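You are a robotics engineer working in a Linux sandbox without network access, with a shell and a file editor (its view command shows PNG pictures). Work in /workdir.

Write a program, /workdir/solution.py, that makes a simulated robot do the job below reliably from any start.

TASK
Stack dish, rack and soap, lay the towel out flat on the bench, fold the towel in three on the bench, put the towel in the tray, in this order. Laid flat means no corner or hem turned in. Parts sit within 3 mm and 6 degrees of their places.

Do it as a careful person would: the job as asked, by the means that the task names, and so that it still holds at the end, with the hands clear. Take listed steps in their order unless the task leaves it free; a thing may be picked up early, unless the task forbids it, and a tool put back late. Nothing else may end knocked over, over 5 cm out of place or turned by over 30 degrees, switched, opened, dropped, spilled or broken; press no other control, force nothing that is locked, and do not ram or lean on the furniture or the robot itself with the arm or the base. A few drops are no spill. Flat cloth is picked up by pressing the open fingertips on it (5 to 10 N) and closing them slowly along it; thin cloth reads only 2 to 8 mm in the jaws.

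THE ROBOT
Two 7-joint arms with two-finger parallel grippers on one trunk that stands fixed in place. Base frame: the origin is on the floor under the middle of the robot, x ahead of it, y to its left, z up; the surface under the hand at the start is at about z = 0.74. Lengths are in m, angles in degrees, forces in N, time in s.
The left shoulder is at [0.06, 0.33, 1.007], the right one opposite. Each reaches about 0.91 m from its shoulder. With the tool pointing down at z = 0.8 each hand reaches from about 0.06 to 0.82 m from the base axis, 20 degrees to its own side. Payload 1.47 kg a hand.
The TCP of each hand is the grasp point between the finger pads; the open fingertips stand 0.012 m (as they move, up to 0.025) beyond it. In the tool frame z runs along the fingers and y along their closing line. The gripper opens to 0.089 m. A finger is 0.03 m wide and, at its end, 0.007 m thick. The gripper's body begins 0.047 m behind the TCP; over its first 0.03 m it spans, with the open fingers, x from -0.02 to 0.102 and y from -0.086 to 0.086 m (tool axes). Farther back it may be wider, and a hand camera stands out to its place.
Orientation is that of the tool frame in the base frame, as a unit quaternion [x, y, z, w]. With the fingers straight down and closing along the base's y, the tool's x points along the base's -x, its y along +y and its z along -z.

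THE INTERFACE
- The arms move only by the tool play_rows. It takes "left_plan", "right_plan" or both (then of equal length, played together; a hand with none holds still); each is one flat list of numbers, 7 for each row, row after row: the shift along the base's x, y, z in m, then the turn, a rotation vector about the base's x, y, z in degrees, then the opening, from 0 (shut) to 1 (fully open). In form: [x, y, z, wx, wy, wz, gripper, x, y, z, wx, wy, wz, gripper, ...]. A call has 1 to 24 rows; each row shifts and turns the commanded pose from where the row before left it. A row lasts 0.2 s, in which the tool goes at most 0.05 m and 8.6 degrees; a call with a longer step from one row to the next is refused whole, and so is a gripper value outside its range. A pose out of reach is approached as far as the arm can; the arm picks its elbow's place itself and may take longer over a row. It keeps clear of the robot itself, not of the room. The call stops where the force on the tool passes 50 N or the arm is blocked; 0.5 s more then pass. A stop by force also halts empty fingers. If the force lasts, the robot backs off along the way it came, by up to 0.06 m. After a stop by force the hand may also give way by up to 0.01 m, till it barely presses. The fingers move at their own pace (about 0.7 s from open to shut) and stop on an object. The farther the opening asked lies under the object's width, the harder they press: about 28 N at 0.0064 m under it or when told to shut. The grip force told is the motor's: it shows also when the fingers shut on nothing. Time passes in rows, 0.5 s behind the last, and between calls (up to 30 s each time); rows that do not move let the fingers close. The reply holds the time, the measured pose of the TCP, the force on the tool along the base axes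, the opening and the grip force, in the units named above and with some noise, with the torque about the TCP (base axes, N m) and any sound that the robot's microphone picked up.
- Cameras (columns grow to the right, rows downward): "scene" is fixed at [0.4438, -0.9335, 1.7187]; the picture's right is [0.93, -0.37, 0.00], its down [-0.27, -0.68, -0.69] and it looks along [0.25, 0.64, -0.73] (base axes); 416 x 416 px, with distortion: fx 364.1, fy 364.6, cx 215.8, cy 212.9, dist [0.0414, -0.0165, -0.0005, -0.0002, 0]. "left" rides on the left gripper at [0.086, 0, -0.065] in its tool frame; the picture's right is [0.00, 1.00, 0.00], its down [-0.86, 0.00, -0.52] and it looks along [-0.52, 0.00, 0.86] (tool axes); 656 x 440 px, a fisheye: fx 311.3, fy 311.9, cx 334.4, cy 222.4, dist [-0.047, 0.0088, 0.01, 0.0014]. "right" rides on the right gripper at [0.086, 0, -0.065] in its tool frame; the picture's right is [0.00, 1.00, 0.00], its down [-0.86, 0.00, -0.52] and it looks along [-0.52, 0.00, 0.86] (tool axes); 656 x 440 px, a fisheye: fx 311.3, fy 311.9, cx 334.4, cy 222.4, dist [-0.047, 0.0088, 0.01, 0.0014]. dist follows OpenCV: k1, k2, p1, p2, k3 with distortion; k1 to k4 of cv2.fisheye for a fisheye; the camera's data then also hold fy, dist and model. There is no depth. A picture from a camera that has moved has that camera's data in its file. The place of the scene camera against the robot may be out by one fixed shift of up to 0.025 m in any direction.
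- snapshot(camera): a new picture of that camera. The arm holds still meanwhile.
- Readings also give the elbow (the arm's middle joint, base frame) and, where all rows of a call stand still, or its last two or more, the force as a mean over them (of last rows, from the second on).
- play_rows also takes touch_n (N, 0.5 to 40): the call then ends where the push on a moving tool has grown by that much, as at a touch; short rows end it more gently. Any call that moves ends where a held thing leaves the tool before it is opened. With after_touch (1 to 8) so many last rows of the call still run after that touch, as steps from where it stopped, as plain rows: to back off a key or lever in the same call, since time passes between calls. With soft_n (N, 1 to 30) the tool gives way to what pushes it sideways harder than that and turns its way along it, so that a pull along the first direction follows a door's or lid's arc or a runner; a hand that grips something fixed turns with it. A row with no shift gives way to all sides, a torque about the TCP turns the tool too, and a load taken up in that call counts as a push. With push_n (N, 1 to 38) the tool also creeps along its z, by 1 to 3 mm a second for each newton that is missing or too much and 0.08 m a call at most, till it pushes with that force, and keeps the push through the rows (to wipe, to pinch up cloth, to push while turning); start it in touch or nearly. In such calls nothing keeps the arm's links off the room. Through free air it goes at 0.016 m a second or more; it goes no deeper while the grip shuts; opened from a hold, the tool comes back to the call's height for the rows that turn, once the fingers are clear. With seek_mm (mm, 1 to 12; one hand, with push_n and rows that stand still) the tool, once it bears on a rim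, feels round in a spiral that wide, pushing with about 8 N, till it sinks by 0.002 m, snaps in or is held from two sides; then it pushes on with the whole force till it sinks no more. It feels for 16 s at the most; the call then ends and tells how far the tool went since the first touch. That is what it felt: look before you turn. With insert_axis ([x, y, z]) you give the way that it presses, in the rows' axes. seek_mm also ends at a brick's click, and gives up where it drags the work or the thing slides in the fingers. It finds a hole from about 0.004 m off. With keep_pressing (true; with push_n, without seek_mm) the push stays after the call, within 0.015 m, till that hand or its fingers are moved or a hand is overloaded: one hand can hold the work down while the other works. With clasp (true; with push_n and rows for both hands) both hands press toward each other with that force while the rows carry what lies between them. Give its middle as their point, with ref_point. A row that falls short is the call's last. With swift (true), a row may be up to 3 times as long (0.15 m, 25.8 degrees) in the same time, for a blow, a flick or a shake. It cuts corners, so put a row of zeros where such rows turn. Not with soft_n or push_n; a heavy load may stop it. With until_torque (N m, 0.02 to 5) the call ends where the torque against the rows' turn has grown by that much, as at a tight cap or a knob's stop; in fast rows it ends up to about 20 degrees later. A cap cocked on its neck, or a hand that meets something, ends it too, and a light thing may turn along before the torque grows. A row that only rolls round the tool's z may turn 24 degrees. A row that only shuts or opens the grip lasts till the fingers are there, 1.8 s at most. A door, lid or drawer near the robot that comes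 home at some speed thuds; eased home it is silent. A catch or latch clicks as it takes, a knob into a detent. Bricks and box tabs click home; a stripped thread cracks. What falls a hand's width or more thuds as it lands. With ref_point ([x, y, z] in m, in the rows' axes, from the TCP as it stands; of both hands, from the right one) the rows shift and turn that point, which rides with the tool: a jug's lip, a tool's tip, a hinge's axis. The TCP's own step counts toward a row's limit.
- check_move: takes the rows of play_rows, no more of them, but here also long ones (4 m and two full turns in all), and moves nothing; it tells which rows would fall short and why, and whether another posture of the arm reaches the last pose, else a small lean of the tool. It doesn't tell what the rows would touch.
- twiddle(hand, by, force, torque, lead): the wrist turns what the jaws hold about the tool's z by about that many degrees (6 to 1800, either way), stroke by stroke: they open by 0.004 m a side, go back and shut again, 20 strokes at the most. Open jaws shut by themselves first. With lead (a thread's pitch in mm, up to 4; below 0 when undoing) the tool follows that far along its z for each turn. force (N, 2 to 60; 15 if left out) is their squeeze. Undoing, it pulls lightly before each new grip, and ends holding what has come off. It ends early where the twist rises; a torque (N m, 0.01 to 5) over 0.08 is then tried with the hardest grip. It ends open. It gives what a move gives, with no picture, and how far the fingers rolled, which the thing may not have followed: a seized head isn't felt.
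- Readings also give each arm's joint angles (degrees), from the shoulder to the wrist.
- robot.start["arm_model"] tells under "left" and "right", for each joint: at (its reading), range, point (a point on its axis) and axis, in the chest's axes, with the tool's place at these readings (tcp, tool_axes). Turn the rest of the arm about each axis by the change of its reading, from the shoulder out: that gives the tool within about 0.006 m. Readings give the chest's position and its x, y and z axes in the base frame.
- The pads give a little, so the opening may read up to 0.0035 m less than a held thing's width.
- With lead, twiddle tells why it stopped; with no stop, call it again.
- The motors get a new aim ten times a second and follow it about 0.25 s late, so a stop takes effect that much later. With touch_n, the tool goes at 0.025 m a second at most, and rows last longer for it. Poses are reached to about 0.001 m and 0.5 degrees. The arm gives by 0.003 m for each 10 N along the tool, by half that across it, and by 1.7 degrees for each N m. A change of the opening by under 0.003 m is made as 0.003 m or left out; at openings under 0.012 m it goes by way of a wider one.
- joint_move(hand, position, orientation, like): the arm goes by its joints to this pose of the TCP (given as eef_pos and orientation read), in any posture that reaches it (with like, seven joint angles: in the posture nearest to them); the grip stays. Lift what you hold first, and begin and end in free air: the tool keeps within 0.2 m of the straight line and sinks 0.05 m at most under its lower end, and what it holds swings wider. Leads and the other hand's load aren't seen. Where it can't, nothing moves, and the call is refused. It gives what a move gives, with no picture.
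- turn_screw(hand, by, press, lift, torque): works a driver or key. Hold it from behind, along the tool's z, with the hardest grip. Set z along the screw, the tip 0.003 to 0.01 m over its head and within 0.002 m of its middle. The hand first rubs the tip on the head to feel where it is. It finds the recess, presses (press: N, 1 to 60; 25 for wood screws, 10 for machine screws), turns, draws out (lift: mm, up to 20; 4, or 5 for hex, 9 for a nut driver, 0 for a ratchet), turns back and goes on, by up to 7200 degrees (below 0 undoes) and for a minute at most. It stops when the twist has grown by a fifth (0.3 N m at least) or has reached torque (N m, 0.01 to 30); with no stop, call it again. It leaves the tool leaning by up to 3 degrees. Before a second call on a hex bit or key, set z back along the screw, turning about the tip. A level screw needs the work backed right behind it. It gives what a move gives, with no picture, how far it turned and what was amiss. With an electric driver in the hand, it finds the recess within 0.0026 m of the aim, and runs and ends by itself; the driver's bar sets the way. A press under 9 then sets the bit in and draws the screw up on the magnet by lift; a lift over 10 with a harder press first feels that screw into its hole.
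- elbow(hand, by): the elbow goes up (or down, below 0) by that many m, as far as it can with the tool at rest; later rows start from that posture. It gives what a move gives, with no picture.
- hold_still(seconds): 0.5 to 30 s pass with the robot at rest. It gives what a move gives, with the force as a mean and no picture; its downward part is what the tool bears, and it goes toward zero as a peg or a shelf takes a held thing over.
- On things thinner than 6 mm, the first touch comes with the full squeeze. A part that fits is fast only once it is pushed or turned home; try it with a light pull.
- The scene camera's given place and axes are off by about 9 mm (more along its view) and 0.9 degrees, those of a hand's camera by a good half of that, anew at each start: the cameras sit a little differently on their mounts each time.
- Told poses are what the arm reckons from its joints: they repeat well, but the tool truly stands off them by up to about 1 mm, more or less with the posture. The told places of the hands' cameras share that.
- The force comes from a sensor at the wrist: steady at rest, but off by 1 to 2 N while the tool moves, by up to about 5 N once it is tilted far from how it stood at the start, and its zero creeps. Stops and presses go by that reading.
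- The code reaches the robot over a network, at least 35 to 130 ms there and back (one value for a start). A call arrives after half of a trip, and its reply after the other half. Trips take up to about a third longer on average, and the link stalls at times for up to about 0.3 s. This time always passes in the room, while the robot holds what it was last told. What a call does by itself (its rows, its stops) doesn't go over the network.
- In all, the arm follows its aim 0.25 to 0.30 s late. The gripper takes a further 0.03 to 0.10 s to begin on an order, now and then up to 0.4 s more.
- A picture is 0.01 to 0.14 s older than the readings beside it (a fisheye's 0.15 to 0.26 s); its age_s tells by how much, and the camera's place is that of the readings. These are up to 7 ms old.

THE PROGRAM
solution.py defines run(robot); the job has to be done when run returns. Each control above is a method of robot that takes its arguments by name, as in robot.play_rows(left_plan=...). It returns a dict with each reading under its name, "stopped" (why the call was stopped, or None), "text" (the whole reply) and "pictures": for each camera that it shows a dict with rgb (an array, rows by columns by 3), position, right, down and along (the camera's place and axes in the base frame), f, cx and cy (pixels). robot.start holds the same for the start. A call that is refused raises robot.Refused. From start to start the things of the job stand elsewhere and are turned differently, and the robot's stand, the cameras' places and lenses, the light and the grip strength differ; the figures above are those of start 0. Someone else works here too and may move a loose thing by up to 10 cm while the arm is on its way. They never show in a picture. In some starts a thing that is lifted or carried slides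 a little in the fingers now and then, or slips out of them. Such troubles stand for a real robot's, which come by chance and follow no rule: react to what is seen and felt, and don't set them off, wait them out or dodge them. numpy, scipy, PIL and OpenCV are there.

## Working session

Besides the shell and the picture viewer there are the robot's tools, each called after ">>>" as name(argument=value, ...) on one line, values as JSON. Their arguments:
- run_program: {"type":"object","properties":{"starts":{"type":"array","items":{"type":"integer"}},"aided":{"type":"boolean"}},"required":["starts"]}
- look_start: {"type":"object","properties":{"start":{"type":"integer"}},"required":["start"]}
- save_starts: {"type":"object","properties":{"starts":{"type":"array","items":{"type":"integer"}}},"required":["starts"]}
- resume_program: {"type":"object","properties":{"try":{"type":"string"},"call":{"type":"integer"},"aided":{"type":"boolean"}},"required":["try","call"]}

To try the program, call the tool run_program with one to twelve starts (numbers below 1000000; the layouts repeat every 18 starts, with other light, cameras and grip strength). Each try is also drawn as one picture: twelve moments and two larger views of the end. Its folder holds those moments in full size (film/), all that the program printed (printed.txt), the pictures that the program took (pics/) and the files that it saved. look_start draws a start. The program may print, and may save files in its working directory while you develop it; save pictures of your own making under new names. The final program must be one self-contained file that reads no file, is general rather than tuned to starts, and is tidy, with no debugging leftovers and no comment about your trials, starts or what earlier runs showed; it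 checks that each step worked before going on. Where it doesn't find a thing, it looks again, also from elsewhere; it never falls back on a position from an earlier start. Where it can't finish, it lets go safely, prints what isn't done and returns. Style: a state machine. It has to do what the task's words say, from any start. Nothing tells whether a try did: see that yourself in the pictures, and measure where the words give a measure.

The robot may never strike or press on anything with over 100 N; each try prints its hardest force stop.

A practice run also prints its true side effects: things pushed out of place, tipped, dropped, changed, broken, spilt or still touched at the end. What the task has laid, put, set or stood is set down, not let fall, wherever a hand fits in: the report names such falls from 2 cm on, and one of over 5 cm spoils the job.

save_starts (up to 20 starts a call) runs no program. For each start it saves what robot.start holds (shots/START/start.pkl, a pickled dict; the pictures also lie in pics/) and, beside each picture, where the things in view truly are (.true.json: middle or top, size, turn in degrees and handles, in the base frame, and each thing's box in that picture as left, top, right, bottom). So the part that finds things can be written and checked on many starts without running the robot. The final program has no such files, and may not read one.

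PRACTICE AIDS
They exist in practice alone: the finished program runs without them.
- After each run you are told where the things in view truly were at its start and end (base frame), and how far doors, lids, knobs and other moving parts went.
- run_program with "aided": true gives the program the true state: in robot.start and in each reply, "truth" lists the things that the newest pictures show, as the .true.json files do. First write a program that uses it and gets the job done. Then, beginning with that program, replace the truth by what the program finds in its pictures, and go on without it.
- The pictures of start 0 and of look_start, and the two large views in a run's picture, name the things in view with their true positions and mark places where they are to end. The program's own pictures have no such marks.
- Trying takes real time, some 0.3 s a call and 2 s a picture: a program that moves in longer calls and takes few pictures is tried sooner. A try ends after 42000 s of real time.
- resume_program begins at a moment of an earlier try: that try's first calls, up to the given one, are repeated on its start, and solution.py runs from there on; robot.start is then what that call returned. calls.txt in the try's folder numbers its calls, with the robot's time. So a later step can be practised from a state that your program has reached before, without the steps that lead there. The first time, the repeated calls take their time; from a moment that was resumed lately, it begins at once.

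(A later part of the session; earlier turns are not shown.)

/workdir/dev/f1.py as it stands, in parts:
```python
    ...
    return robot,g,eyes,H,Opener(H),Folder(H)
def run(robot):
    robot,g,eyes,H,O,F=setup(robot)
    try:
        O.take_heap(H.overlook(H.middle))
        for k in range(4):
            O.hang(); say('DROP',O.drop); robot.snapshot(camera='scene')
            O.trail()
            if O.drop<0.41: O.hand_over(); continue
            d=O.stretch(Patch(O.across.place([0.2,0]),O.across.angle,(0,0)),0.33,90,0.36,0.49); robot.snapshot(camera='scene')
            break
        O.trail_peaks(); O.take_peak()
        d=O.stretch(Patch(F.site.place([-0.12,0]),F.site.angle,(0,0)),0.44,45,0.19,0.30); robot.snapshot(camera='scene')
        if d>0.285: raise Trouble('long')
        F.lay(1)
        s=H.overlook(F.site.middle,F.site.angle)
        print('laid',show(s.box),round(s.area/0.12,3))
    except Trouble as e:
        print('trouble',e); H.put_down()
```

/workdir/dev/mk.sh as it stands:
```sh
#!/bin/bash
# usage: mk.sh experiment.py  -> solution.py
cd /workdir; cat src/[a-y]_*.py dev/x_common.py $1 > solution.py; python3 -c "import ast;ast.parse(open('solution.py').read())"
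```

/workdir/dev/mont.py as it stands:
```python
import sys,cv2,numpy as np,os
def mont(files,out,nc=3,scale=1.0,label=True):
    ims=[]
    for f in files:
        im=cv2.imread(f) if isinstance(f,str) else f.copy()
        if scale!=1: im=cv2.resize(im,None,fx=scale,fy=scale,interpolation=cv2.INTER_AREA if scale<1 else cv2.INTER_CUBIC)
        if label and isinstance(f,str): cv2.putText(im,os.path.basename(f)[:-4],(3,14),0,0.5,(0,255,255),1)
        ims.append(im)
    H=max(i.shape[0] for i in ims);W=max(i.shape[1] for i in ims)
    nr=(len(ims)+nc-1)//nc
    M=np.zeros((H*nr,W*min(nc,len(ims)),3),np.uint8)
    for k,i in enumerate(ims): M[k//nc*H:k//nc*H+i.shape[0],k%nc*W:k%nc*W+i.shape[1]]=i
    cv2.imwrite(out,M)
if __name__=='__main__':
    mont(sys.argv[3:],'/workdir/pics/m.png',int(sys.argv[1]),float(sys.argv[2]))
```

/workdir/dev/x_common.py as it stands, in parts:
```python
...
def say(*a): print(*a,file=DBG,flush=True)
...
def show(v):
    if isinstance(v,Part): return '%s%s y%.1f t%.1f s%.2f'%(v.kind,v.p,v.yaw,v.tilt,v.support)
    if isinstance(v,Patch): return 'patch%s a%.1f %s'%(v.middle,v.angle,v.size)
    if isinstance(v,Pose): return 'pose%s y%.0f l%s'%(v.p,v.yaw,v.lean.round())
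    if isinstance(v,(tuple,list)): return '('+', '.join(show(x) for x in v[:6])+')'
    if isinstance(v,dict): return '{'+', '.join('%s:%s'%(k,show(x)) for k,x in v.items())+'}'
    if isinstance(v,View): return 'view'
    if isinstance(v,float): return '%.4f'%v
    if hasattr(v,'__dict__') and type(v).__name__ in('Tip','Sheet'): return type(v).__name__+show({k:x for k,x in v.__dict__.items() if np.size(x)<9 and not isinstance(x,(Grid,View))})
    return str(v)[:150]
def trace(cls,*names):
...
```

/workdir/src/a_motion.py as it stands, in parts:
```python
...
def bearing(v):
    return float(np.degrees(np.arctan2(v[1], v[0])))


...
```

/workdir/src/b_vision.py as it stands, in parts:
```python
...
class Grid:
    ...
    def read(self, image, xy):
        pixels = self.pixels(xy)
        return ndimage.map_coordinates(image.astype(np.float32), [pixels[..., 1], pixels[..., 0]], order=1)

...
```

>>> run_program(starts=[0,1,2,4,5,6,7,8,9,12,14,16], aided=true)

```text
start 0: the program crashed; ended at 15 s after 4 calls; force stops 0; side effects: none; picture: runs/019_start0/film.png
truly, at the start (base frame, m): white soap dish middle [0.648, 0.344, 0.762], turned 146.0 degrees; slatted soap rack middle [0.499, 0.274, 0.762], turned -81.0 degrees; green soap middle [0.407, 0.263, 0.765], turned -87.0 degrees; towel middle [0.526, 0.056, 0.764], its own corners [[0.499, -0.046, 0.743], [0.585, 0.03, 0.743], [0.617, 0.137, 0.743], [0.449, 0.002, 0.772]], 21% lying open; bench top [0.699, -0.065, 0.74], turned -94.0 degrees; tray inside top [0.519, -0.361, 0.745], turned -104.0 degrees; small black work board middle [0.511, 0.275, 0.746], turned -83.0 degrees; tray middle [0.519, -0.361, 0.754], turned -104.0 degrees
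truly, at the end (base frame, m): white soap dish middle [0.648, 0.344, 0.762], turned 146.0 degrees; slatted soap rack middle [0.499, 0.274, 0.762], turned -81.0 degrees; green soap middle [0.407, 0.263, 0.765], turned -87.0 degrees; towel middle [0.526, 0.056, 0.764], its own corners [[0.499, -0.046, 0.743], [0.585, 0.03, 0.743], [0.617, 0.137, 0.743], [0.449, 0.002, 0.772]], 21% lying open; bench top [0.699, -0.065, 0.74], turned -94.0 degrees; tray inside top [0.519, -0.361, 0.745], turned -104.0 degrees; tray middle [0.519, -0.361, 0.754], turned -104.0 degrees; small black work board middle [0.511, 0.275, 0.746], turned -83.0 degrees
Traceback (most recent call last):
  File "solution.py", line 1638, in run
    O.take_heap(H.overlook(H.middle))
                ~~~~~~~~~~^^^^^^^^^^
  File "solution.py", line 1619, in g
    if r is not None: say('<',n,show(r))
                                ~~~~^^^
  File "solution.py", line 1610, in show
    if hasattr(v,'__dict__') and type(v).__name__ in('Tip','Sheet'): return type(v).__name__+show({k:x for k,x in v.__dict__.items() if np.size(x)<9 and not isinstance(x,(Grid,View))})
                                                                                                                                        ^^^^^^^^^^^^
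ValueError: The truth value of an array with more than one element is ambiguous. Use a.any() or a.all()

start 1: the program crashed; ended at 17 s after 4 calls; force stops 0; side effects: none; picture: runs/019_start1/film.png
truly, at the start (base frame, m): white soap dish middle [0.473, 0.37, 0.763], turned -91.0 degrees; slatted soap rack middle [0.371, 0.372, 0.762], turned -89.0 degrees; green soap middle [0.273, 0.317, 0.765], turned -173.0 degrees; towel middle [0.47, 0.044, 0.764], its own corners [[0.491, -0.057, 0.743], [0.532, 0.046, 0.743], [0.497, 0.182, 0.743], [0.455, -0.027, 0.8]], 22% lying open; bench top [0.637, 0.022, 0.74], turned -87.0 degrees; tray inside top [0.487, -0.32, 0.745], turned -95.0 degrees; small black work board middle [0.383, 0.371, 0.746], turned -91.0 degrees; tray middle [0.487, -0.32, 0.754], turned -95.0 degrees
truly, at the end (base frame, m): white soap dish middle [0.473, 0.37, 0.763], turned -91.0 degrees; slatted soap rack middle [0.371, 0.372, 0.762], turned -89.0 degrees; green soap middle [0.273, 0.317, 0.765], turned -173.0 degrees; towel middle [0.47, 0.044, 0.764], its own corners [[0.491, -0.057, 0.743], [0.532, 0.046, 0.743], [0.497, 0.182, 0.743], [0.455, -0.027, 0.8]], 22% lying open; bench top [0.637, 0.022, 0.74], turned -87.0 degrees; tray inside top [0.487, -0.32, 0.745], turned -95.0 degrees; tray middle [0.487, -0.32, 0.754], turned -95.0 degrees
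Traceback (most recent call last):
  File "solution.py", line 1638, in run
    O.take_heap(H.overlook(H.middle))
                ~~~~~~~~~~^^^^^^^^^^
  File "solution.py", line 1619, in g
    if r is not None: say('<',n,show(r))
                                ~~~~^^^
  File "solution.py", line 1610, in show
    if hasattr(v,'__dict__') and type(v).__name__ in('Tip','Sheet'): return type(v).__name__+show({k:x for k,x in v.__dict__.items() if np.size(x)<9 and not isinstance(x,(Grid,View))})
                                                                                                                                        ^^^^^^^^^^^^
ValueError: The truth value of an array with more than one element is ambiguous. Use a.any() or a.all()

start 2: the program crashed; ended at 17 s after 4 calls; force stops 0; side effects: none; picture: runs/019_start2/film.png
truly, at the start (base frame, m): white soap dish middle [0.583, 0.5, 0.762], turned -2.0 degrees; slatted soap rack middle [0.602, 0.347, 0.756], turned 103.0 degrees; green soap middle [0.411, 0.318, 0.765], turned 172.0 degrees; towel middle [0.575, 0.139, 0.767], its own corners [[0.577, 0.049, 0.743], [0.642, 0.133, 0.743], [0.635, 0.26, 0.743], [0.564, 0.068, 0.788]], 20% lying open; bench top [0.749, 0.095, 0.74], turned -78.0 degrees; tray inside top [0.637, -0.241, 0.745], turned -76.0 degrees; small black work board middle [0.462, 0.394, 0.746], turned -78.0 degrees; tray middle [0.637, -0.241, 0.754], turned -76.0 degrees
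truly, at the end (base frame, m): white soap dish middle [0.583, 0.5, 0.762], turned -2.0 degrees; slatted soap rack middle [0.602, 0.347, 0.756], turned 103.0 degrees; green soap middle [0.411, 0.318, 0.765], turned 172.0 degrees; towel middle [0.575, 0.139, 0.767], its own corners [[0.577, 0.049, 0.743], [0.642, 0.133, 0.743], [0.635, 0.26, 0.743], [0.564, 0.068, 0.788]], 20% lying open; bench top [0.749, 0.095, 0.74], turned -78.0 degrees; tray inside top [0.637, -0.241, 0.745], turned -76.0 degrees; tray middle [0.637, -0.241, 0.754], turned -76.0 degrees; small black work board middle [0.462, 0.394, 0.746], turned -78.0 degrees
Traceback (most recent call last):
  File "solution.py", line 1638, in run
    O.take_heap(H.overlook(H.middle))
                ~~~~~~~~~~^^^^^^^^^^
  File "solution.py", line 1619, in g
    if r is not None: say('<',n,show(r))
                                ~~~~^^^
  File "solution.py", line 1610, in show
    if hasattr(v,'__dict__') and type(v).__name__ in('Tip','Sheet'): return type(v).__name__+show({k:x for k,x in v.__dict__.items() if np.size(x)<9 and not isinstance(x,(Grid,View))})
                                                                                                                                        ^^^^^^^^^^^^
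ValueError: The truth value of an array with more than one element is ambiguous. Use a.any() or a.all()

start 4: the program crashed; ended at 12 s after 4 calls; force stops 0; side effects: none; picture: runs/019_start4/film.png
truly, at the start (base frame, m): white soap dish middle [0.567, 0.298, 0.763], turned -174.0 degrees; slatted soap rack middle [0.556, 0.164, 0.756], turned -94.0 degrees; green soap middle [0.344, 0.207, 0.765], turned -88.0 degrees; towel middle [0.455, -0.039, 0.764], its own corners [[0.434, -0.144, 0.743], [0.516, -0.063, 0.743], [0.536, 0.065, 0.743], [0.388, -0.096, 0.771]], 21% lying open; bench top [0.668, -0.126, 0.74], turned -92.0 degrees; tray inside top [0.481, -0.457, 0.745], turned -79.0 degrees; small black work board middle [0.448, 0.218, 0.746], turned -84.0 degrees
truly, at the end (base frame, m): white soap dish middle [0.567, 0.298, 0.763], turned -174.0 degrees; slatted soap rack middle [0.556, 0.164, 0.756], turned -94.0 degrees; green soap middle [0.344, 0.207, 0.765], turned -88.0 degrees; towel middle [0.455, -0.039, 0.764], its own corners [[0.434, -0.144, 0.743], [0.516, -0.063, 0.743], [0.536, 0.065, 0.743], [0.388, -0.096, 0.771]], 21% lying open; bench top [0.668, -0.126, 0.74], turned -92.0 degrees; tray inside top [0.481, -0.457, 0.745], turned -79.0 degrees; tray middle [0.481, -0.457, 0.754], turned -79.0 degrees; small black work board middle [0.448, 0.218, 0.746], turned -84.0 degrees
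Traceback (most recent call last):
  File "solution.py", line 1638, in run
    O.take_heap(H.overlook(H.middle))
                ~~~~~~~~~~^^^^^^^^^^
  File "solution.py", line 1619, in g
    if r is not None: say('<',n,show(r))
                                ~~~~^^^
  File "solution.py", line 1610, in show
    if hasattr(v,'__dict__') and type(v).__name__ in('Tip','Sheet'): return type(v).__name__+show({k:x for k,x in v.__dict__.items() if np.size(x)<9 and not isinstance(x,(Grid,View))})
                                                                                                                                        ^^^^^^^^^^^^
ValueError: The truth value of an array with more than one element is ambiguous. Use a.any() or a.all()

start 5: the program crashed; ended at 12 s after 4 calls; force stops 0; side effects: none; picture: runs/019_start5/film.png
truly, at the start (base frame, m): white soap dish middle [0.534, 0.354, 0.762], turned 53.0 degrees; slatted soap rack middle [0.386, 0.231, 0.756], turned -101.0 degrees; green soap middle [0.309, 0.297, 0.765], turned -101.0 degrees; towel middle [0.371, -0.081, 0.759], its own corners [[0.384, -0.185, 0.743], [0.444, -0.097, 0.743], [0.434, 0.01, 0.746], [0.219, -0.088, 0.743]], 32% lying open; bench top [0.615, -0.083, 0.74], turned -91.0 degrees; tray inside top [0.415, -0.415, 0.745], turned -87.0 degrees; small black work board middle [0.413, 0.285, 0.746], turned -97.0 degrees; tray middle [0.415, -0.415, 0.754], turned -87.0 degrees
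truly, at the end (base frame, m): white soap dish middle [0.534, 0.354, 0.762], turned 53.0 degrees; slatted soap rack middle [0.386, 0.231, 0.756], turned -101.0 degrees; green soap middle [0.309, 0.297, 0.765], turned -101.0 degrees; towel middle [0.371, -0.081, 0.759], its own corners [[0.384, -0.185, 0.743], [0.444, -0.097, 0.743], [0.434, 0.01, 0.746], [0.219, -0.088, 0.743]], 32% lying open; bench top [0.615, -0.083, 0.74], turned -91.0 degrees; tray inside top [0.415, -0.415, 0.745], turned -87.0 degrees; tray middle [0.415, -0.415, 0.754], turned -87.0 degrees; small black work board middle [0.413, 0.285, 0.746], turned -97.0 degrees
Traceback (most recent call last):
  File "solution.py", line 1638, in run
    O.take_heap(H.overlook(H.middle))
                ~~~~~~~~~~^^^^^^^^^^
  File "solution.py", line 1619, in g
    if r is not None: say('<',n,show(r))
                                ~~~~^^^
  File "solution.py", line 1610, in show
    if hasattr(v,'__dict__') and type(v).__name__ in('Tip','Sheet'): return type(v).__name__+show({k:x for k,x in v.__dict__.items() if np.size(x)<9 and not isinstance(x,(Grid,View))})
                                                                                                                                        ^^^^^^^^^^^^
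ValueError: The truth value of an array with more than one element is ambiguous. Use a.any() or a.all()

start 6: the program crashed; ended at 12 s after 4 calls; force stops 0; side effects: none; picture: runs/019_start6/film.png
truly, at the start (base frame, m): white soap dish middle [0.531, 0.143, 0.763], turned -22.0 degrees; slatted soap rack middle [0.422, 0.283, 0.756], turned -79.0 degrees; green soap middle [0.318, 0.286, 0.765], turned 127.0 degrees; towel middle [0.51, -0.123, 0.765], its own corners [[0.484, -0.221, 0.743], [0.57, -0.147, 0.743], [0.599, -0.031, 0.743], [0.438, -0.18, 0.777]], 21% lying open; bench top [0.65, -0.137, 0.74], turned -91.0 degrees; tray inside top [0.452, -0.421, 0.745], turned -95.0 degrees; small black work board middle [0.419, 0.217, 0.746], turned -93.0 degrees; tray middle [0.452, -0.421, 0.754], turned -95.0 degrees
truly, at the end (base frame, m): white soap dish middle [0.531, 0.143, 0.763], turned -22.0 degrees; slatted soap rack middle [0.422, 0.283, 0.756], turned -79.0 degrees; green soap middle [0.318, 0.286, 0.765], turned 127.0 degrees; towel middle [0.51, -0.123, 0.765], its own corners [[0.484, -0.221, 0.743], [0.57, -0.147, 0.743], [0.599, -0.031, 0.743], [0.438, -0.18, 0.777]], 21% lying open; bench top [0.65, -0.137, 0.74], turned -91.0 degrees; tray inside top [0.452, -0.421, 0.745], turned -95.0 degrees; tray middle [0.452, -0.421, 0.754], turned -95.0 degrees; small black work board middle [0.419, 0.217, 0.746], turned -93.0 degrees
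Traceback (most recent call last):
  File "solution.py", line 1638, in run
    O.take_heap(H.overlook(H.middle))
                ~~~~~~~~~~^^^^^^^^^^
  File "solution.py", line 1619, in g
    if r is not None: say('<',n,show(r))
                                ~~~~^^^
  File "solution.py", line 1610, in show
    if hasattr(v,'__dict__') and type(v).__name__ in('Tip','Sheet'): return type(v).__name__+show({k:x for k,x in v.__dict__.items() if np.size(x)<9 and not isinstance(x,(Grid,View))})
                                                                                                                                        ^^^^^^^^^^^^
ValueError: The truth value of an array with more than one element is ambiguous. Use a.any() or a.all()

start 7: the program crashed; ended at 13 s after 4 calls; force stops 0; side effects: none; picture: runs/019_start7/film.png
truly, at the start (base frame, m): white soap dish middle [0.575, 0.317, 0.763], turned 42.0 degrees; slatted soap rack middle [0.359, 0.312, 0.756], turned 63.0 degrees; green soap middle [0.36, 0.203, 0.765], turned -12.0 degrees; towel middle [0.511, -0.093, 0.765], its own corners [[0.526, -0.189, 0.743], [0.572, -0.091, 0.743], [0.552, 0.028, 0.743], [0.51, -0.167, 0.802]], 21% lying open; bench top [0.657, -0.114, 0.74], turned -93.0 degrees; tray inside top [0.482, -0.408, 0.745], turned -89.0 degrees; small black work board middle [0.46, 0.246, 0.746], turned -83.0 degrees; tray middle [0.482, -0.408, 0.754], turned -89.0 degrees
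truly, at the end (base frame, m): white soap dish middle [0.575, 0.317, 0.763], turned 42.0 degrees; slatted soap rack middle [0.359, 0.312, 0.756], turned 63.0 degrees; green soap middle [0.36, 0.203, 0.765], turned -12.0 degrees; towel middle [0.511, -0.093, 0.765], its own corners [[0.526, -0.189, 0.743], [0.572, -0.091, 0.743], [0.552, 0.028, 0.743], [0.51, -0.167, 0.802]], 21% lying open; bench top [0.657, -0.114, 0.74], turned -93.0 degrees; tray inside top [0.482, -0.408, 0.745], turned -89.0 degrees; tray middle [0.482, -0.408, 0.754], turned -89.0 degrees; small black work board middle [0.46, 0.246, 0.746], turned -83.0 degrees
Traceback (most recent call last):
  File "solution.py", line 1638, in run
    O.take_heap(H.overlook(H.middle))
                ~~~~~~~~~~^^^^^^^^^^
  File "solution.py", line 1619, in g
    if r is not None: say('<',n,show(r))
                                ~~~~^^^
  File "solution.py", line 1610, in show
    if hasattr(v,'__dict__') and type(v).__name__ in('Tip','Sheet'): return type(v).__name__+show({k:x for k,x in v.__dict__.items() if np.size(x)<9 and not isinstance(x,(Grid,View))})
                                                                                                                                        ^^^^^^^^^^^^
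ValueError: The truth value of an array with more than one element is ambiguous. Use a.any() or a.all()

start 8: the program crashed; ended at 13 s after 3 calls; force stops 0; side effects: none; picture: runs/019_start8/film.png
truly, at the start (base frame, m): white soap dish middle [0.494, 0.271, 0.763], turned -79.0 degrees; slatted soap rack middle [0.394, 0.252, 0.762], turned -77.0 degrees; green soap middle [0.303, 0.235, 0.765], turned -83.0 degrees; towel middle [0.407, -0.033, 0.762], its own corners [[0.403, -0.127, 0.743], [0.475, -0.049, 0.744], [0.493, 0.046, 0.743], [0.294, -0.061, 0.743]], 24% lying open; bench top [0.601, -0.115, 0.74], turned -92.0 degrees; tray inside top [0.418, -0.43, 0.745], turned -83.0 degrees; small black work board middle [0.406, 0.254, 0.746], turned -79.0 degrees; tray middle [0.418, -0.43, 0.754], turned -83.0 degrees
truly, at the end (base frame, m): white soap dish middle [0.494, 0.271, 0.763], turned -79.0 degrees; slatted soap rack middle [0.394, 0.252, 0.762], turned -77.0 degrees; green soap middle [0.303, 0.235, 0.765], turned -83.0 degrees; towel middle [0.407, -0.033, 0.762], its own corners [[0.403, -0.127, 0.743], [0.475, -0.049, 0.744], [0.493, 0.046, 0.743], [0.294, -0.061, 0.743]], 24% lying open; bench top [0.601, -0.115, 0.74], turned -92.0 degrees; tray inside top [0.418, -0.43, 0.745], turned -83.0 degrees; tray middle [0.418, -0.43, 0.754], turned -83.0 degrees; small black work board middle [0.406, 0.254, 0.746], turned -79.0 degrees
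Traceback (most recent call last):
  File "solution.py", line 1638, in run
    O.take_heap(H.overlook(H.middle))
                ~~~~~~~~~~^^^^^^^^^^
  File "solution.py", line 1619, in g
    if r is not None: say('<',n,show(r))
                                ~~~~^^^
  File "solution.py", line 1610, in show
    if hasattr(v,'__dict__') and type(v).__name__ in('Tip','Sheet'): return type(v).__name__+show({k:x for k,x in v.__dict__.items() if np.size(x)<9 and not isinstance(x,(Grid,View))})
                                                                                                                                        ^^^^^^^^^^^^
ValueError: The truth value of an array with more than one element is ambiguous. Use a.any() or a.all()

start 9: the program crashed; ended at 13 s after 4 calls; force stops 0; side effects: none; picture: runs/019_start9/film.png
truly, at the start (base frame, m): white soap dish middle [0.559, 0.327, 0.763], turned 97.0 degrees; slatted soap rack middle [0.438, 0.323, 0.756], turned 87.0 degrees; green soap middle [0.396, 0.213, 0.765], turned 157.0 degrees; towel middle [0.546, -0.005, 0.766], its own corners [[0.549, -0.098, 0.743], [0.607, -0.011, 0.743], [0.591, 0.107, 0.743], [0.545, -0.061, 0.799]], 19% lying open; bench top [0.686, -0.065, 0.74], turned -86.0 degrees; tray inside top [0.53, -0.371, 0.745], turned -103.0 degrees; small black work board middle [0.444, 0.281, 0.746], turned -86.0 degrees; tray middle [0.53, -0.371, 0.754], turned -103.0 degrees
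truly, at the end (base frame, m): white soap dish middle [0.559, 0.327, 0.763], turned 97.0 degrees; slatted soap rack middle [0.438, 0.323, 0.756], turned 87.0 degrees; green soap middle [0.396, 0.213, 0.765], turned 157.0 degrees; towel middle [0.546, -0.005, 0.766], its own corners [[0.549, -0.098, 0.743], [0.607, -0.011, 0.743], [0.591, 0.107, 0.743], [0.545, -0.061, 0.799]], 19% lying open; bench top [0.686, -0.065, 0.74], turned -86.0 degrees; tray inside top [0.53, -0.371, 0.745], turned -103.0 degrees; tray middle [0.53, -0.371, 0.754], turned -103.0 degrees; small black work board middle [0.444, 0.281, 0.746], turned -86.0 degrees
Traceback (most recent call last):
  File "solution.py", line 1638, in run
    O.take_heap(H.overlook(H.middle))
                ~~~~~~~~~~^^^^^^^^^^
  File "solution.py", line 1619, in g
    if r is not None: say('<',n,show(r))
                                ~~~~^^^
  File "solution.py", line 1610, in show
    if hasattr(v,'__dict__') and type(v).__name__ in('Tip','Sheet'): return type(v).__name__+show({k:x for k,x in v.__dict__.items() if np.size(x)<9 and not isinstance(x,(Grid,View))})
                                                                                                                                        ^^^^^^^^^^^^
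ValueError: The truth value of an array with more than one element is ambiguous. Use a.any() or a.all()

start 12: the program crashed; ended at 13 s after 3 calls; force stops 0; side effects: none; picture: runs/019_start12/film.png
truly, at the start (base frame, m): white soap dish middle [0.602, 0.281, 0.762], turned 72.0 degrees; slatted soap rack middle [0.443, 0.323, 0.762], turned -78.0 degrees; green soap middle [0.348, 0.292, 0.765], turned -103.0 degrees; towel middle [0.433, -0.014, 0.766], its own corners [[0.418, -0.109, 0.743], [0.492, -0.032, 0.744], [0.506, 0.105, 0.743], [0.411, -0.082, 0.798]], 20% lying open; bench top [0.638, -0.116, 0.74], turned -96.0 degrees; tray inside top [0.452, -0.358, 0.745], turned -103.0 degrees; small black work board middle [0.451, 0.275, 0.746], turned -99.0 degrees; tray middle [0.452, -0.358, 0.754], turned -103.0 degrees
truly, at the end (base frame, m): white soap dish middle [0.602, 0.281, 0.762], turned 72.0 degrees; slatted soap rack middle [0.443, 0.323, 0.762], turned -78.0 degrees; green soap middle [0.348, 0.292, 0.765], turned -103.0 degrees; towel middle [0.433, -0.014, 0.766], its own corners [[0.418, -0.109, 0.743], [0.492, -0.032, 0.744], [0.506, 0.105, 0.743], [0.411, -0.082, 0.798]], 20% lying open; bench top [0.638, -0.116, 0.74], turned -96.0 degrees; tray inside top [0.452, -0.358, 0.745], turned -103.0 degrees; tray middle [0.452, -0.358, 0.754], turned -103.0 degrees; small black work board middle [0.451, 0.275, 0.746], turned -99.0 degrees
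Traceback (most recent call last):
  File "solution.py", line 1638, in run
    O.take_heap(H.overlook(H.middle))
                ~~~~~~~~~~^^^^^^^^^^
  File "solution.py", line 1619, in g
    if r is not None: say('<',n,show(r))
                                ~~~~^^^
  File "solution.py", line 1610, in show
    if hasattr(v,'__dict__') and type(v).__name__ in('Tip','Sheet'): return type(v).__name__+show({k:x for k,x in v.__dict__.items() if np.size(x)<9 and not isinstance(x,(Grid,View))})
                                                                                                                                        ^^^^^^^^^^^^
ValueError: The truth value of an array with more than one element is ambiguous. Use a.any() or a.all()

start 14: the program crashed; ended at 12 s after 4 calls; force stops 0; side effects: none; picture: runs/019_start14/film.png
truly, at the start (base frame, m): white soap dish middle [0.57, 0.221, 0.763], turned 84.0 degrees; slatted soap rack middle [0.452, 0.28, 0.762], turned -83.0 degrees; green soap middle [0.362, 0.209, 0.765], turned -25.0 degrees; towel middle [0.566, -0.028, 0.765], its own corners [[0.553, -0.131, 0.743], [0.63, -0.045, 0.743], [0.64, 0.073, 0.743], [0.526, -0.098, 0.783]], 21% lying open; bench top [0.71, -0.047, 0.74], turned -87.0 degrees; tray inside top [0.551, -0.361, 0.745], turned -80.0 degrees; small black work board middle [0.464, 0.281, 0.746], turned -85.0 degrees; tray middle [0.551, -0.361, 0.754], turned -80.0 degrees
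truly, at the end (base frame, m): white soap dish middle [0.57, 0.221, 0.763], turned 84.0 degrees; slatted soap rack middle [0.452, 0.28, 0.762], turned -83.0 degrees; green soap middle [0.362, 0.209, 0.765], turned -25.0 degrees; towel middle [0.566, -0.028, 0.765], its own corners [[0.553, -0.131, 0.743], [0.63, -0.045, 0.743], [0.64, 0.073, 0.743], [0.526, -0.098, 0.783]], 21% lying open; bench top [0.71, -0.047, 0.74], turned -87.0 degrees; tray inside top [0.551, -0.361, 0.745], turned -80.0 degrees; tray middle [0.551, -0.361, 0.754], turned -80.0 degrees; small black work board middle [0.464, 0.281, 0.746], turned -85.0 degrees
Traceback (most recent call last):
  File "solution.py", line 1638, in run
    O.take_heap(H.overlook(H.middle))
                ~~~~~~~~~~^^^^^^^^^^
  File "solution.py", line 1619, in g
    if r is not None: say('<',n,show(r))
                                ~~~~^^^
  File "solution.py", line 1610, in show
    if hasattr(v,'__dict__') and type(v).__name__ in('Tip','Sheet'): return type(v).__name__+show({k:x for k,x in v.__dict__.items() if np.size(x)<9 and not isinstance(x,(Grid,View))})
                                                                                                                                        ^^^^^^^^^^^^
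ValueError: The truth value of an array with more than one element is ambiguous. Use a.any() or a.all()

start 16: the program crashed; ended at 12 s after 4 calls; force stops 0; side effects: none; picture: runs/019_start16/film.png
truly, at the start (base frame, m): white soap dish middle [0.553, 0.39, 0.763], turned -33.0 degrees; slatted soap rack middle [0.451, 0.29, 0.762], turned 99.0 degrees; green soap middle [0.353, 0.304, 0.765], turned -44.0 degrees; towel middle [0.457, 0.017, 0.765], its own corners [[0.46, -0.077, 0.743], [0.519, 0.008, 0.743], [0.506, 0.13, 0.743], [0.421, -0.049, 0.786]], 20% lying open; bench top [0.667, -0.029, 0.74], turned -91.0 degrees; tray inside top [0.475, -0.307, 0.745], turned -99.0 degrees; small black work board middle [0.455, 0.308, 0.746], turned -74.0 degrees; tray middle [0.475, -0.307, 0.754], turned -99.0 degrees
truly, at the end (base frame, m): white soap dish middle [0.553, 0.39, 0.763], turned -33.0 degrees; slatted soap rack middle [0.451, 0.29, 0.762], turned 99.0 degrees; green soap middle [0.353, 0.304, 0.765], turned -44.0 degrees; towel middle [0.457, 0.017, 0.765], its own corners [[0.46, -0.077, 0.743], [0.519, 0.008, 0.743], [0.506, 0.13, 0.743], [0.421, -0.049, 0.786]], 20% lying open; bench top [0.667, -0.029, 0.74], turned -91.0 degrees; tray inside top [0.475, -0.307, 0.745], turned -99.0 degrees; tray middle [0.475, -0.307, 0.754], turned -99.0 degrees; small black work board middle [0.455, 0.308, 0.746], turned -74.0 degrees
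Traceback (most recent call last):
  File "solution.py", line 1638, in run
    O.take_heap(H.overlook(H.middle))
                ~~~~~~~~~~^^^^^^^^^^
  File "solution.py", line 1619, in g
    if r is not None: say('<',n,show(r))
                                ~~~~^^^
  File "solution.py", line 1610, in show
    if hasattr(v,'__dict__') and type(v).__name__ in('Tip','Sheet'): return type(v).__name__+show({k:x for k,x in v.__dict__.items() if np.size(x)<9 and not isinstance(x,(Grid,View))})
                                                                                                                                        ^^^^^^^^^^^^
ValueError: The truth value of an array with more than one element is ambiguous. Use a.any() or a.all()
```

```bash
cd /workdir && python3 - <<'EOF'
s=open('dev/x_common.py').read()
i=s.index("    if hasattr(v,'__dict__') and type(v)"); j=s.index("    return str(v)[:150]")
s=s[:i]+'''    if type(v).__name__=='Tip': return 'tip%s o%.0f s%.0f'%(v.p.round(3),bearing(v.out),v.spread)
    if type(v).__name__=='Sheet': return 'sheet %s area %.3f'%(show(v.box),v.area/0.12)
    if callable(v): return ''
'''+s[j:]
s+='''def guarded(f):
    def run(robot):
        try: f(robot)
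        except Exception as e: say(traceback.format_exc()); print('CRASH',repr(e)[:150])
    return run
'''
open('dev/x_common.py','w').write(s)
s=open('dev/f1.py').read()
s=s.replace("def run(robot):","@guarded\ndef run(robot):")
open('dev/f1.py','w').write(s)
EOF
dev/mk.sh dev/f1.py
```

```text
(no output)
```

>>> run_program(starts=[0], aided=true)

```text
start 0: the program ran to its end; ended at 122 s after 55 calls; force stops 0; side effects: none; picture: runs/020_start0/film.png
truly, at the start (base frame, m): white soap dish middle [0.648, 0.344, 0.762], turned 146.0 degrees; slatted soap rack middle [0.499, 0.274, 0.762], turned -81.0 degrees; green soap middle [0.407, 0.263, 0.765], turned -87.0 degrees; towel middle [0.526, 0.056, 0.764], its own corners [[0.499, -0.046, 0.743], [0.585, 0.03, 0.743], [0.617, 0.137, 0.743], [0.449, 0.002, 0.772]], 21% lying open; bench top [0.699, -0.065, 0.74], turned -94.0 degrees; tray inside top [0.519, -0.361, 0.745], turned -104.0 degrees; small black work board middle [0.511, 0.275, 0.746], turned -83.0 degrees; tray middle [0.519, -0.361, 0.754], turned -104.0 degrees
truly, at the end (base frame, m): white soap dish middle [0.648, 0.344, 0.762], turned 146.0 degrees; slatted soap rack middle [0.499, 0.274, 0.762], turned -81.0 degrees; green soap middle [0.407, 0.263, 0.765], turned -87.0 degrees; towel middle [0.466, -0.034, 0.758], its own corners [[0.612, -0.092, 0.748], [0.483, -0.103, 0.747], [0.6, 0.084, 0.766], [0.499, -0.015, 0.752]], 31% lying open; bench top [0.699, -0.065, 0.74], turned -94.0 degrees; tray inside top [0.519, -0.361, 0.745], turned -104.0 degrees; small black work board middle [0.511, 0.275, 0.746], turned -83.0 degrees; tray middle [0.519, -0.361, 0.754], turned -104.0 degrees
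trouble the towel is not in sight
```

```bash
cd /workdir; cut -c1-190 runs/020_start0/debug.txt | grep -v "^# .* play" | head -70; ls runs/020_start0/pics/*.png | wc -l; python3 dev/mont.py 4 0.6 $(ls runs/020_start0/pics/*.png | grep -v /000)
```

```text
> overlook [ 0.5448 -0.0159]
# 2 joint t13.9 l [0.5446, 0.049, 1.0941] F [0.3, -0.3, -0.1] op 0.0888 0.1 q 18 10 6 86 13 76 -67 
# 4 LOOK left [0] towel open 0.21 top 0.798 c [[0.499, -0.046, 0.743], [0.585, 0.03, 0.743], [0.617, 0.137, 0.743], [0.449, 0.002, 0.772]]
< overlook sheet patch[0.5159 0.0594] a70.0 [0.2515 0.1585] area 0.227
> take_heap sheet patch[0.5159 0.0594] a70.0 [0.2515 0.1585] area 0.227
> take_tip right tip[ 0.536 -0.079] o-79 s97 
# 7 LOOK right [1] towel open 0.21 top 0.798 c [[0.499, -0.046, 0.743], [0.585, 0.03, 0.743], [0.617, 0.137, 0.743], [0.449, 0.002, 0.772]]
# 9 LOOK right [2] towel open 0.21 top 0.798 c [[0.499, -0.046, 0.743], [0.585, 0.03, 0.743], [0.617, 0.137, 0.743], [0.449, 0.002, 0.772]]
> pinch {right:pose[ 0.5298 -0.0382  0.765 ] y-79 l[-0.  0.]} 0.0750
< pinch True
> hang
# 14 joint t34.8 l [0.4916, 0.3226, 1.0005] F [-0.1, 0.2, -0.1] op 0.0888 0.0 q -49 -10 35 123 33 71 -16 
# 18 LOOK left [3] towel open 0.10 top 1.312 c [[0.538, 0.046, 1.259], [0.565, 0.067, 1.091], [0.55, 0.138, 0.935], [0.469, 0.023, 1.041]]
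DROP 0.3640000000000002
# 19 LOOK scene [3] towel open 0.10 top 1.312 c [[0.538, 0.046, 1.259], [0.571, 0.063, 1.092], [0.538, 0.129, 0.933], [0.463, 0.018, 1.044]]
> trail
> take_tip left tip[0.539 0.016] o90 s90 
# 21 joint t50.6 l [0.5397, -0.0182, 0.8952] F [-0.1, -0.4, 0.1] op 0.0888 0.2 q 35 27 0 92 0 60 125 
# 23 LOOK left [4] towel open 0.20 top 0.997 c [[0.539, -0.243, 0.946], [0.577, -0.217, 0.761], [0.533, 0.012, 0.748], [0.447, -0.159, 0.743]]
# 25 LOOK left [5] towel open 0.20 top 0.997 c [[0.539, -0.243, 0.946], [0.578, -0.218, 0.761], [0.533, 0.012, 0.748], [0.447, -0.159, 0.743]]
> pinch {left:pose[ 0.5474 -0.0166  0.765 ] y118 l[ 0. -0.]} 0.0750
< pinch True
> hand_over
> let_go (right)
> hang
# 36 LOOK right [6] towel open 0.10 top 1.270 c [[0.48, -0.186, 0.821], [0.484, -0.206, 0.929], [0.544, -0.143, 1.246], [0.522, -0.261, 1.045]]
DROP 0.4510000000000003
# 37 LOOK scene [6] towel open 0.10 top 1.270 c [[0.486, -0.197, 0.82], [0.489, -0.213, 0.929], [0.544, -0.143, 1.246], [0.527, -0.264, 1.045]]
> trail
> take_tip right tip[ 0.545 -0.134] o-90 s90 
# 40 LOOK right [7] towel open 0.23 top 1.044 c [[0.486, -0.136, 0.743], [0.48, -0.047, 0.758], [0.543, 0.149, 1.034], [0.502, 0.151, 0.786]]
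# 42 LOOK right [8] towel open 0.23 top 1.044 c [[0.486, -0.136, 0.743], [0.48, -0.047, 0.758], [0.543, 0.149, 1.034], [0.506, 0.157, 0.786]]
> pinch {right:pose[ 0.4898 -0.1017  0.765 ] y-98 l[0. 0.]} 0.0750
< pinch True
> stretch patch[ 0.5783 -0.0291] a10.0 [0. 0.] 0.3300 90 0.3600 0.4900
< stretch 0.4812
# 49 LOOK scene [8] towel open 0.16 top 1.097 c [[0.625, -0.301, 1.092], [0.582, -0.073, 0.916], [0.529, 0.241, 1.074], [0.573, 0.026, 0.899]]
> trail_peaks
> take_peak
# 51 LOOK left [9] towel open 0.25 top 0.867 c [[0.429, -0.331, 0.861], [0.475, -0.098, 0.752], [0.334, 0.203, 0.843], [0.464, 0.007, 0.751]]
# 52 LOOK right [10] towel open 0.25 top 0.867 c [[0.429, -0.331, 0.861], [0.475, -0.098, 0.752], [0.334, 0.203, 0.843], [0.464, 0.007, 0.751]]
< take_peak TROUBLE the towel is not in sight
> put_down
> let_go (left, right)
17
```

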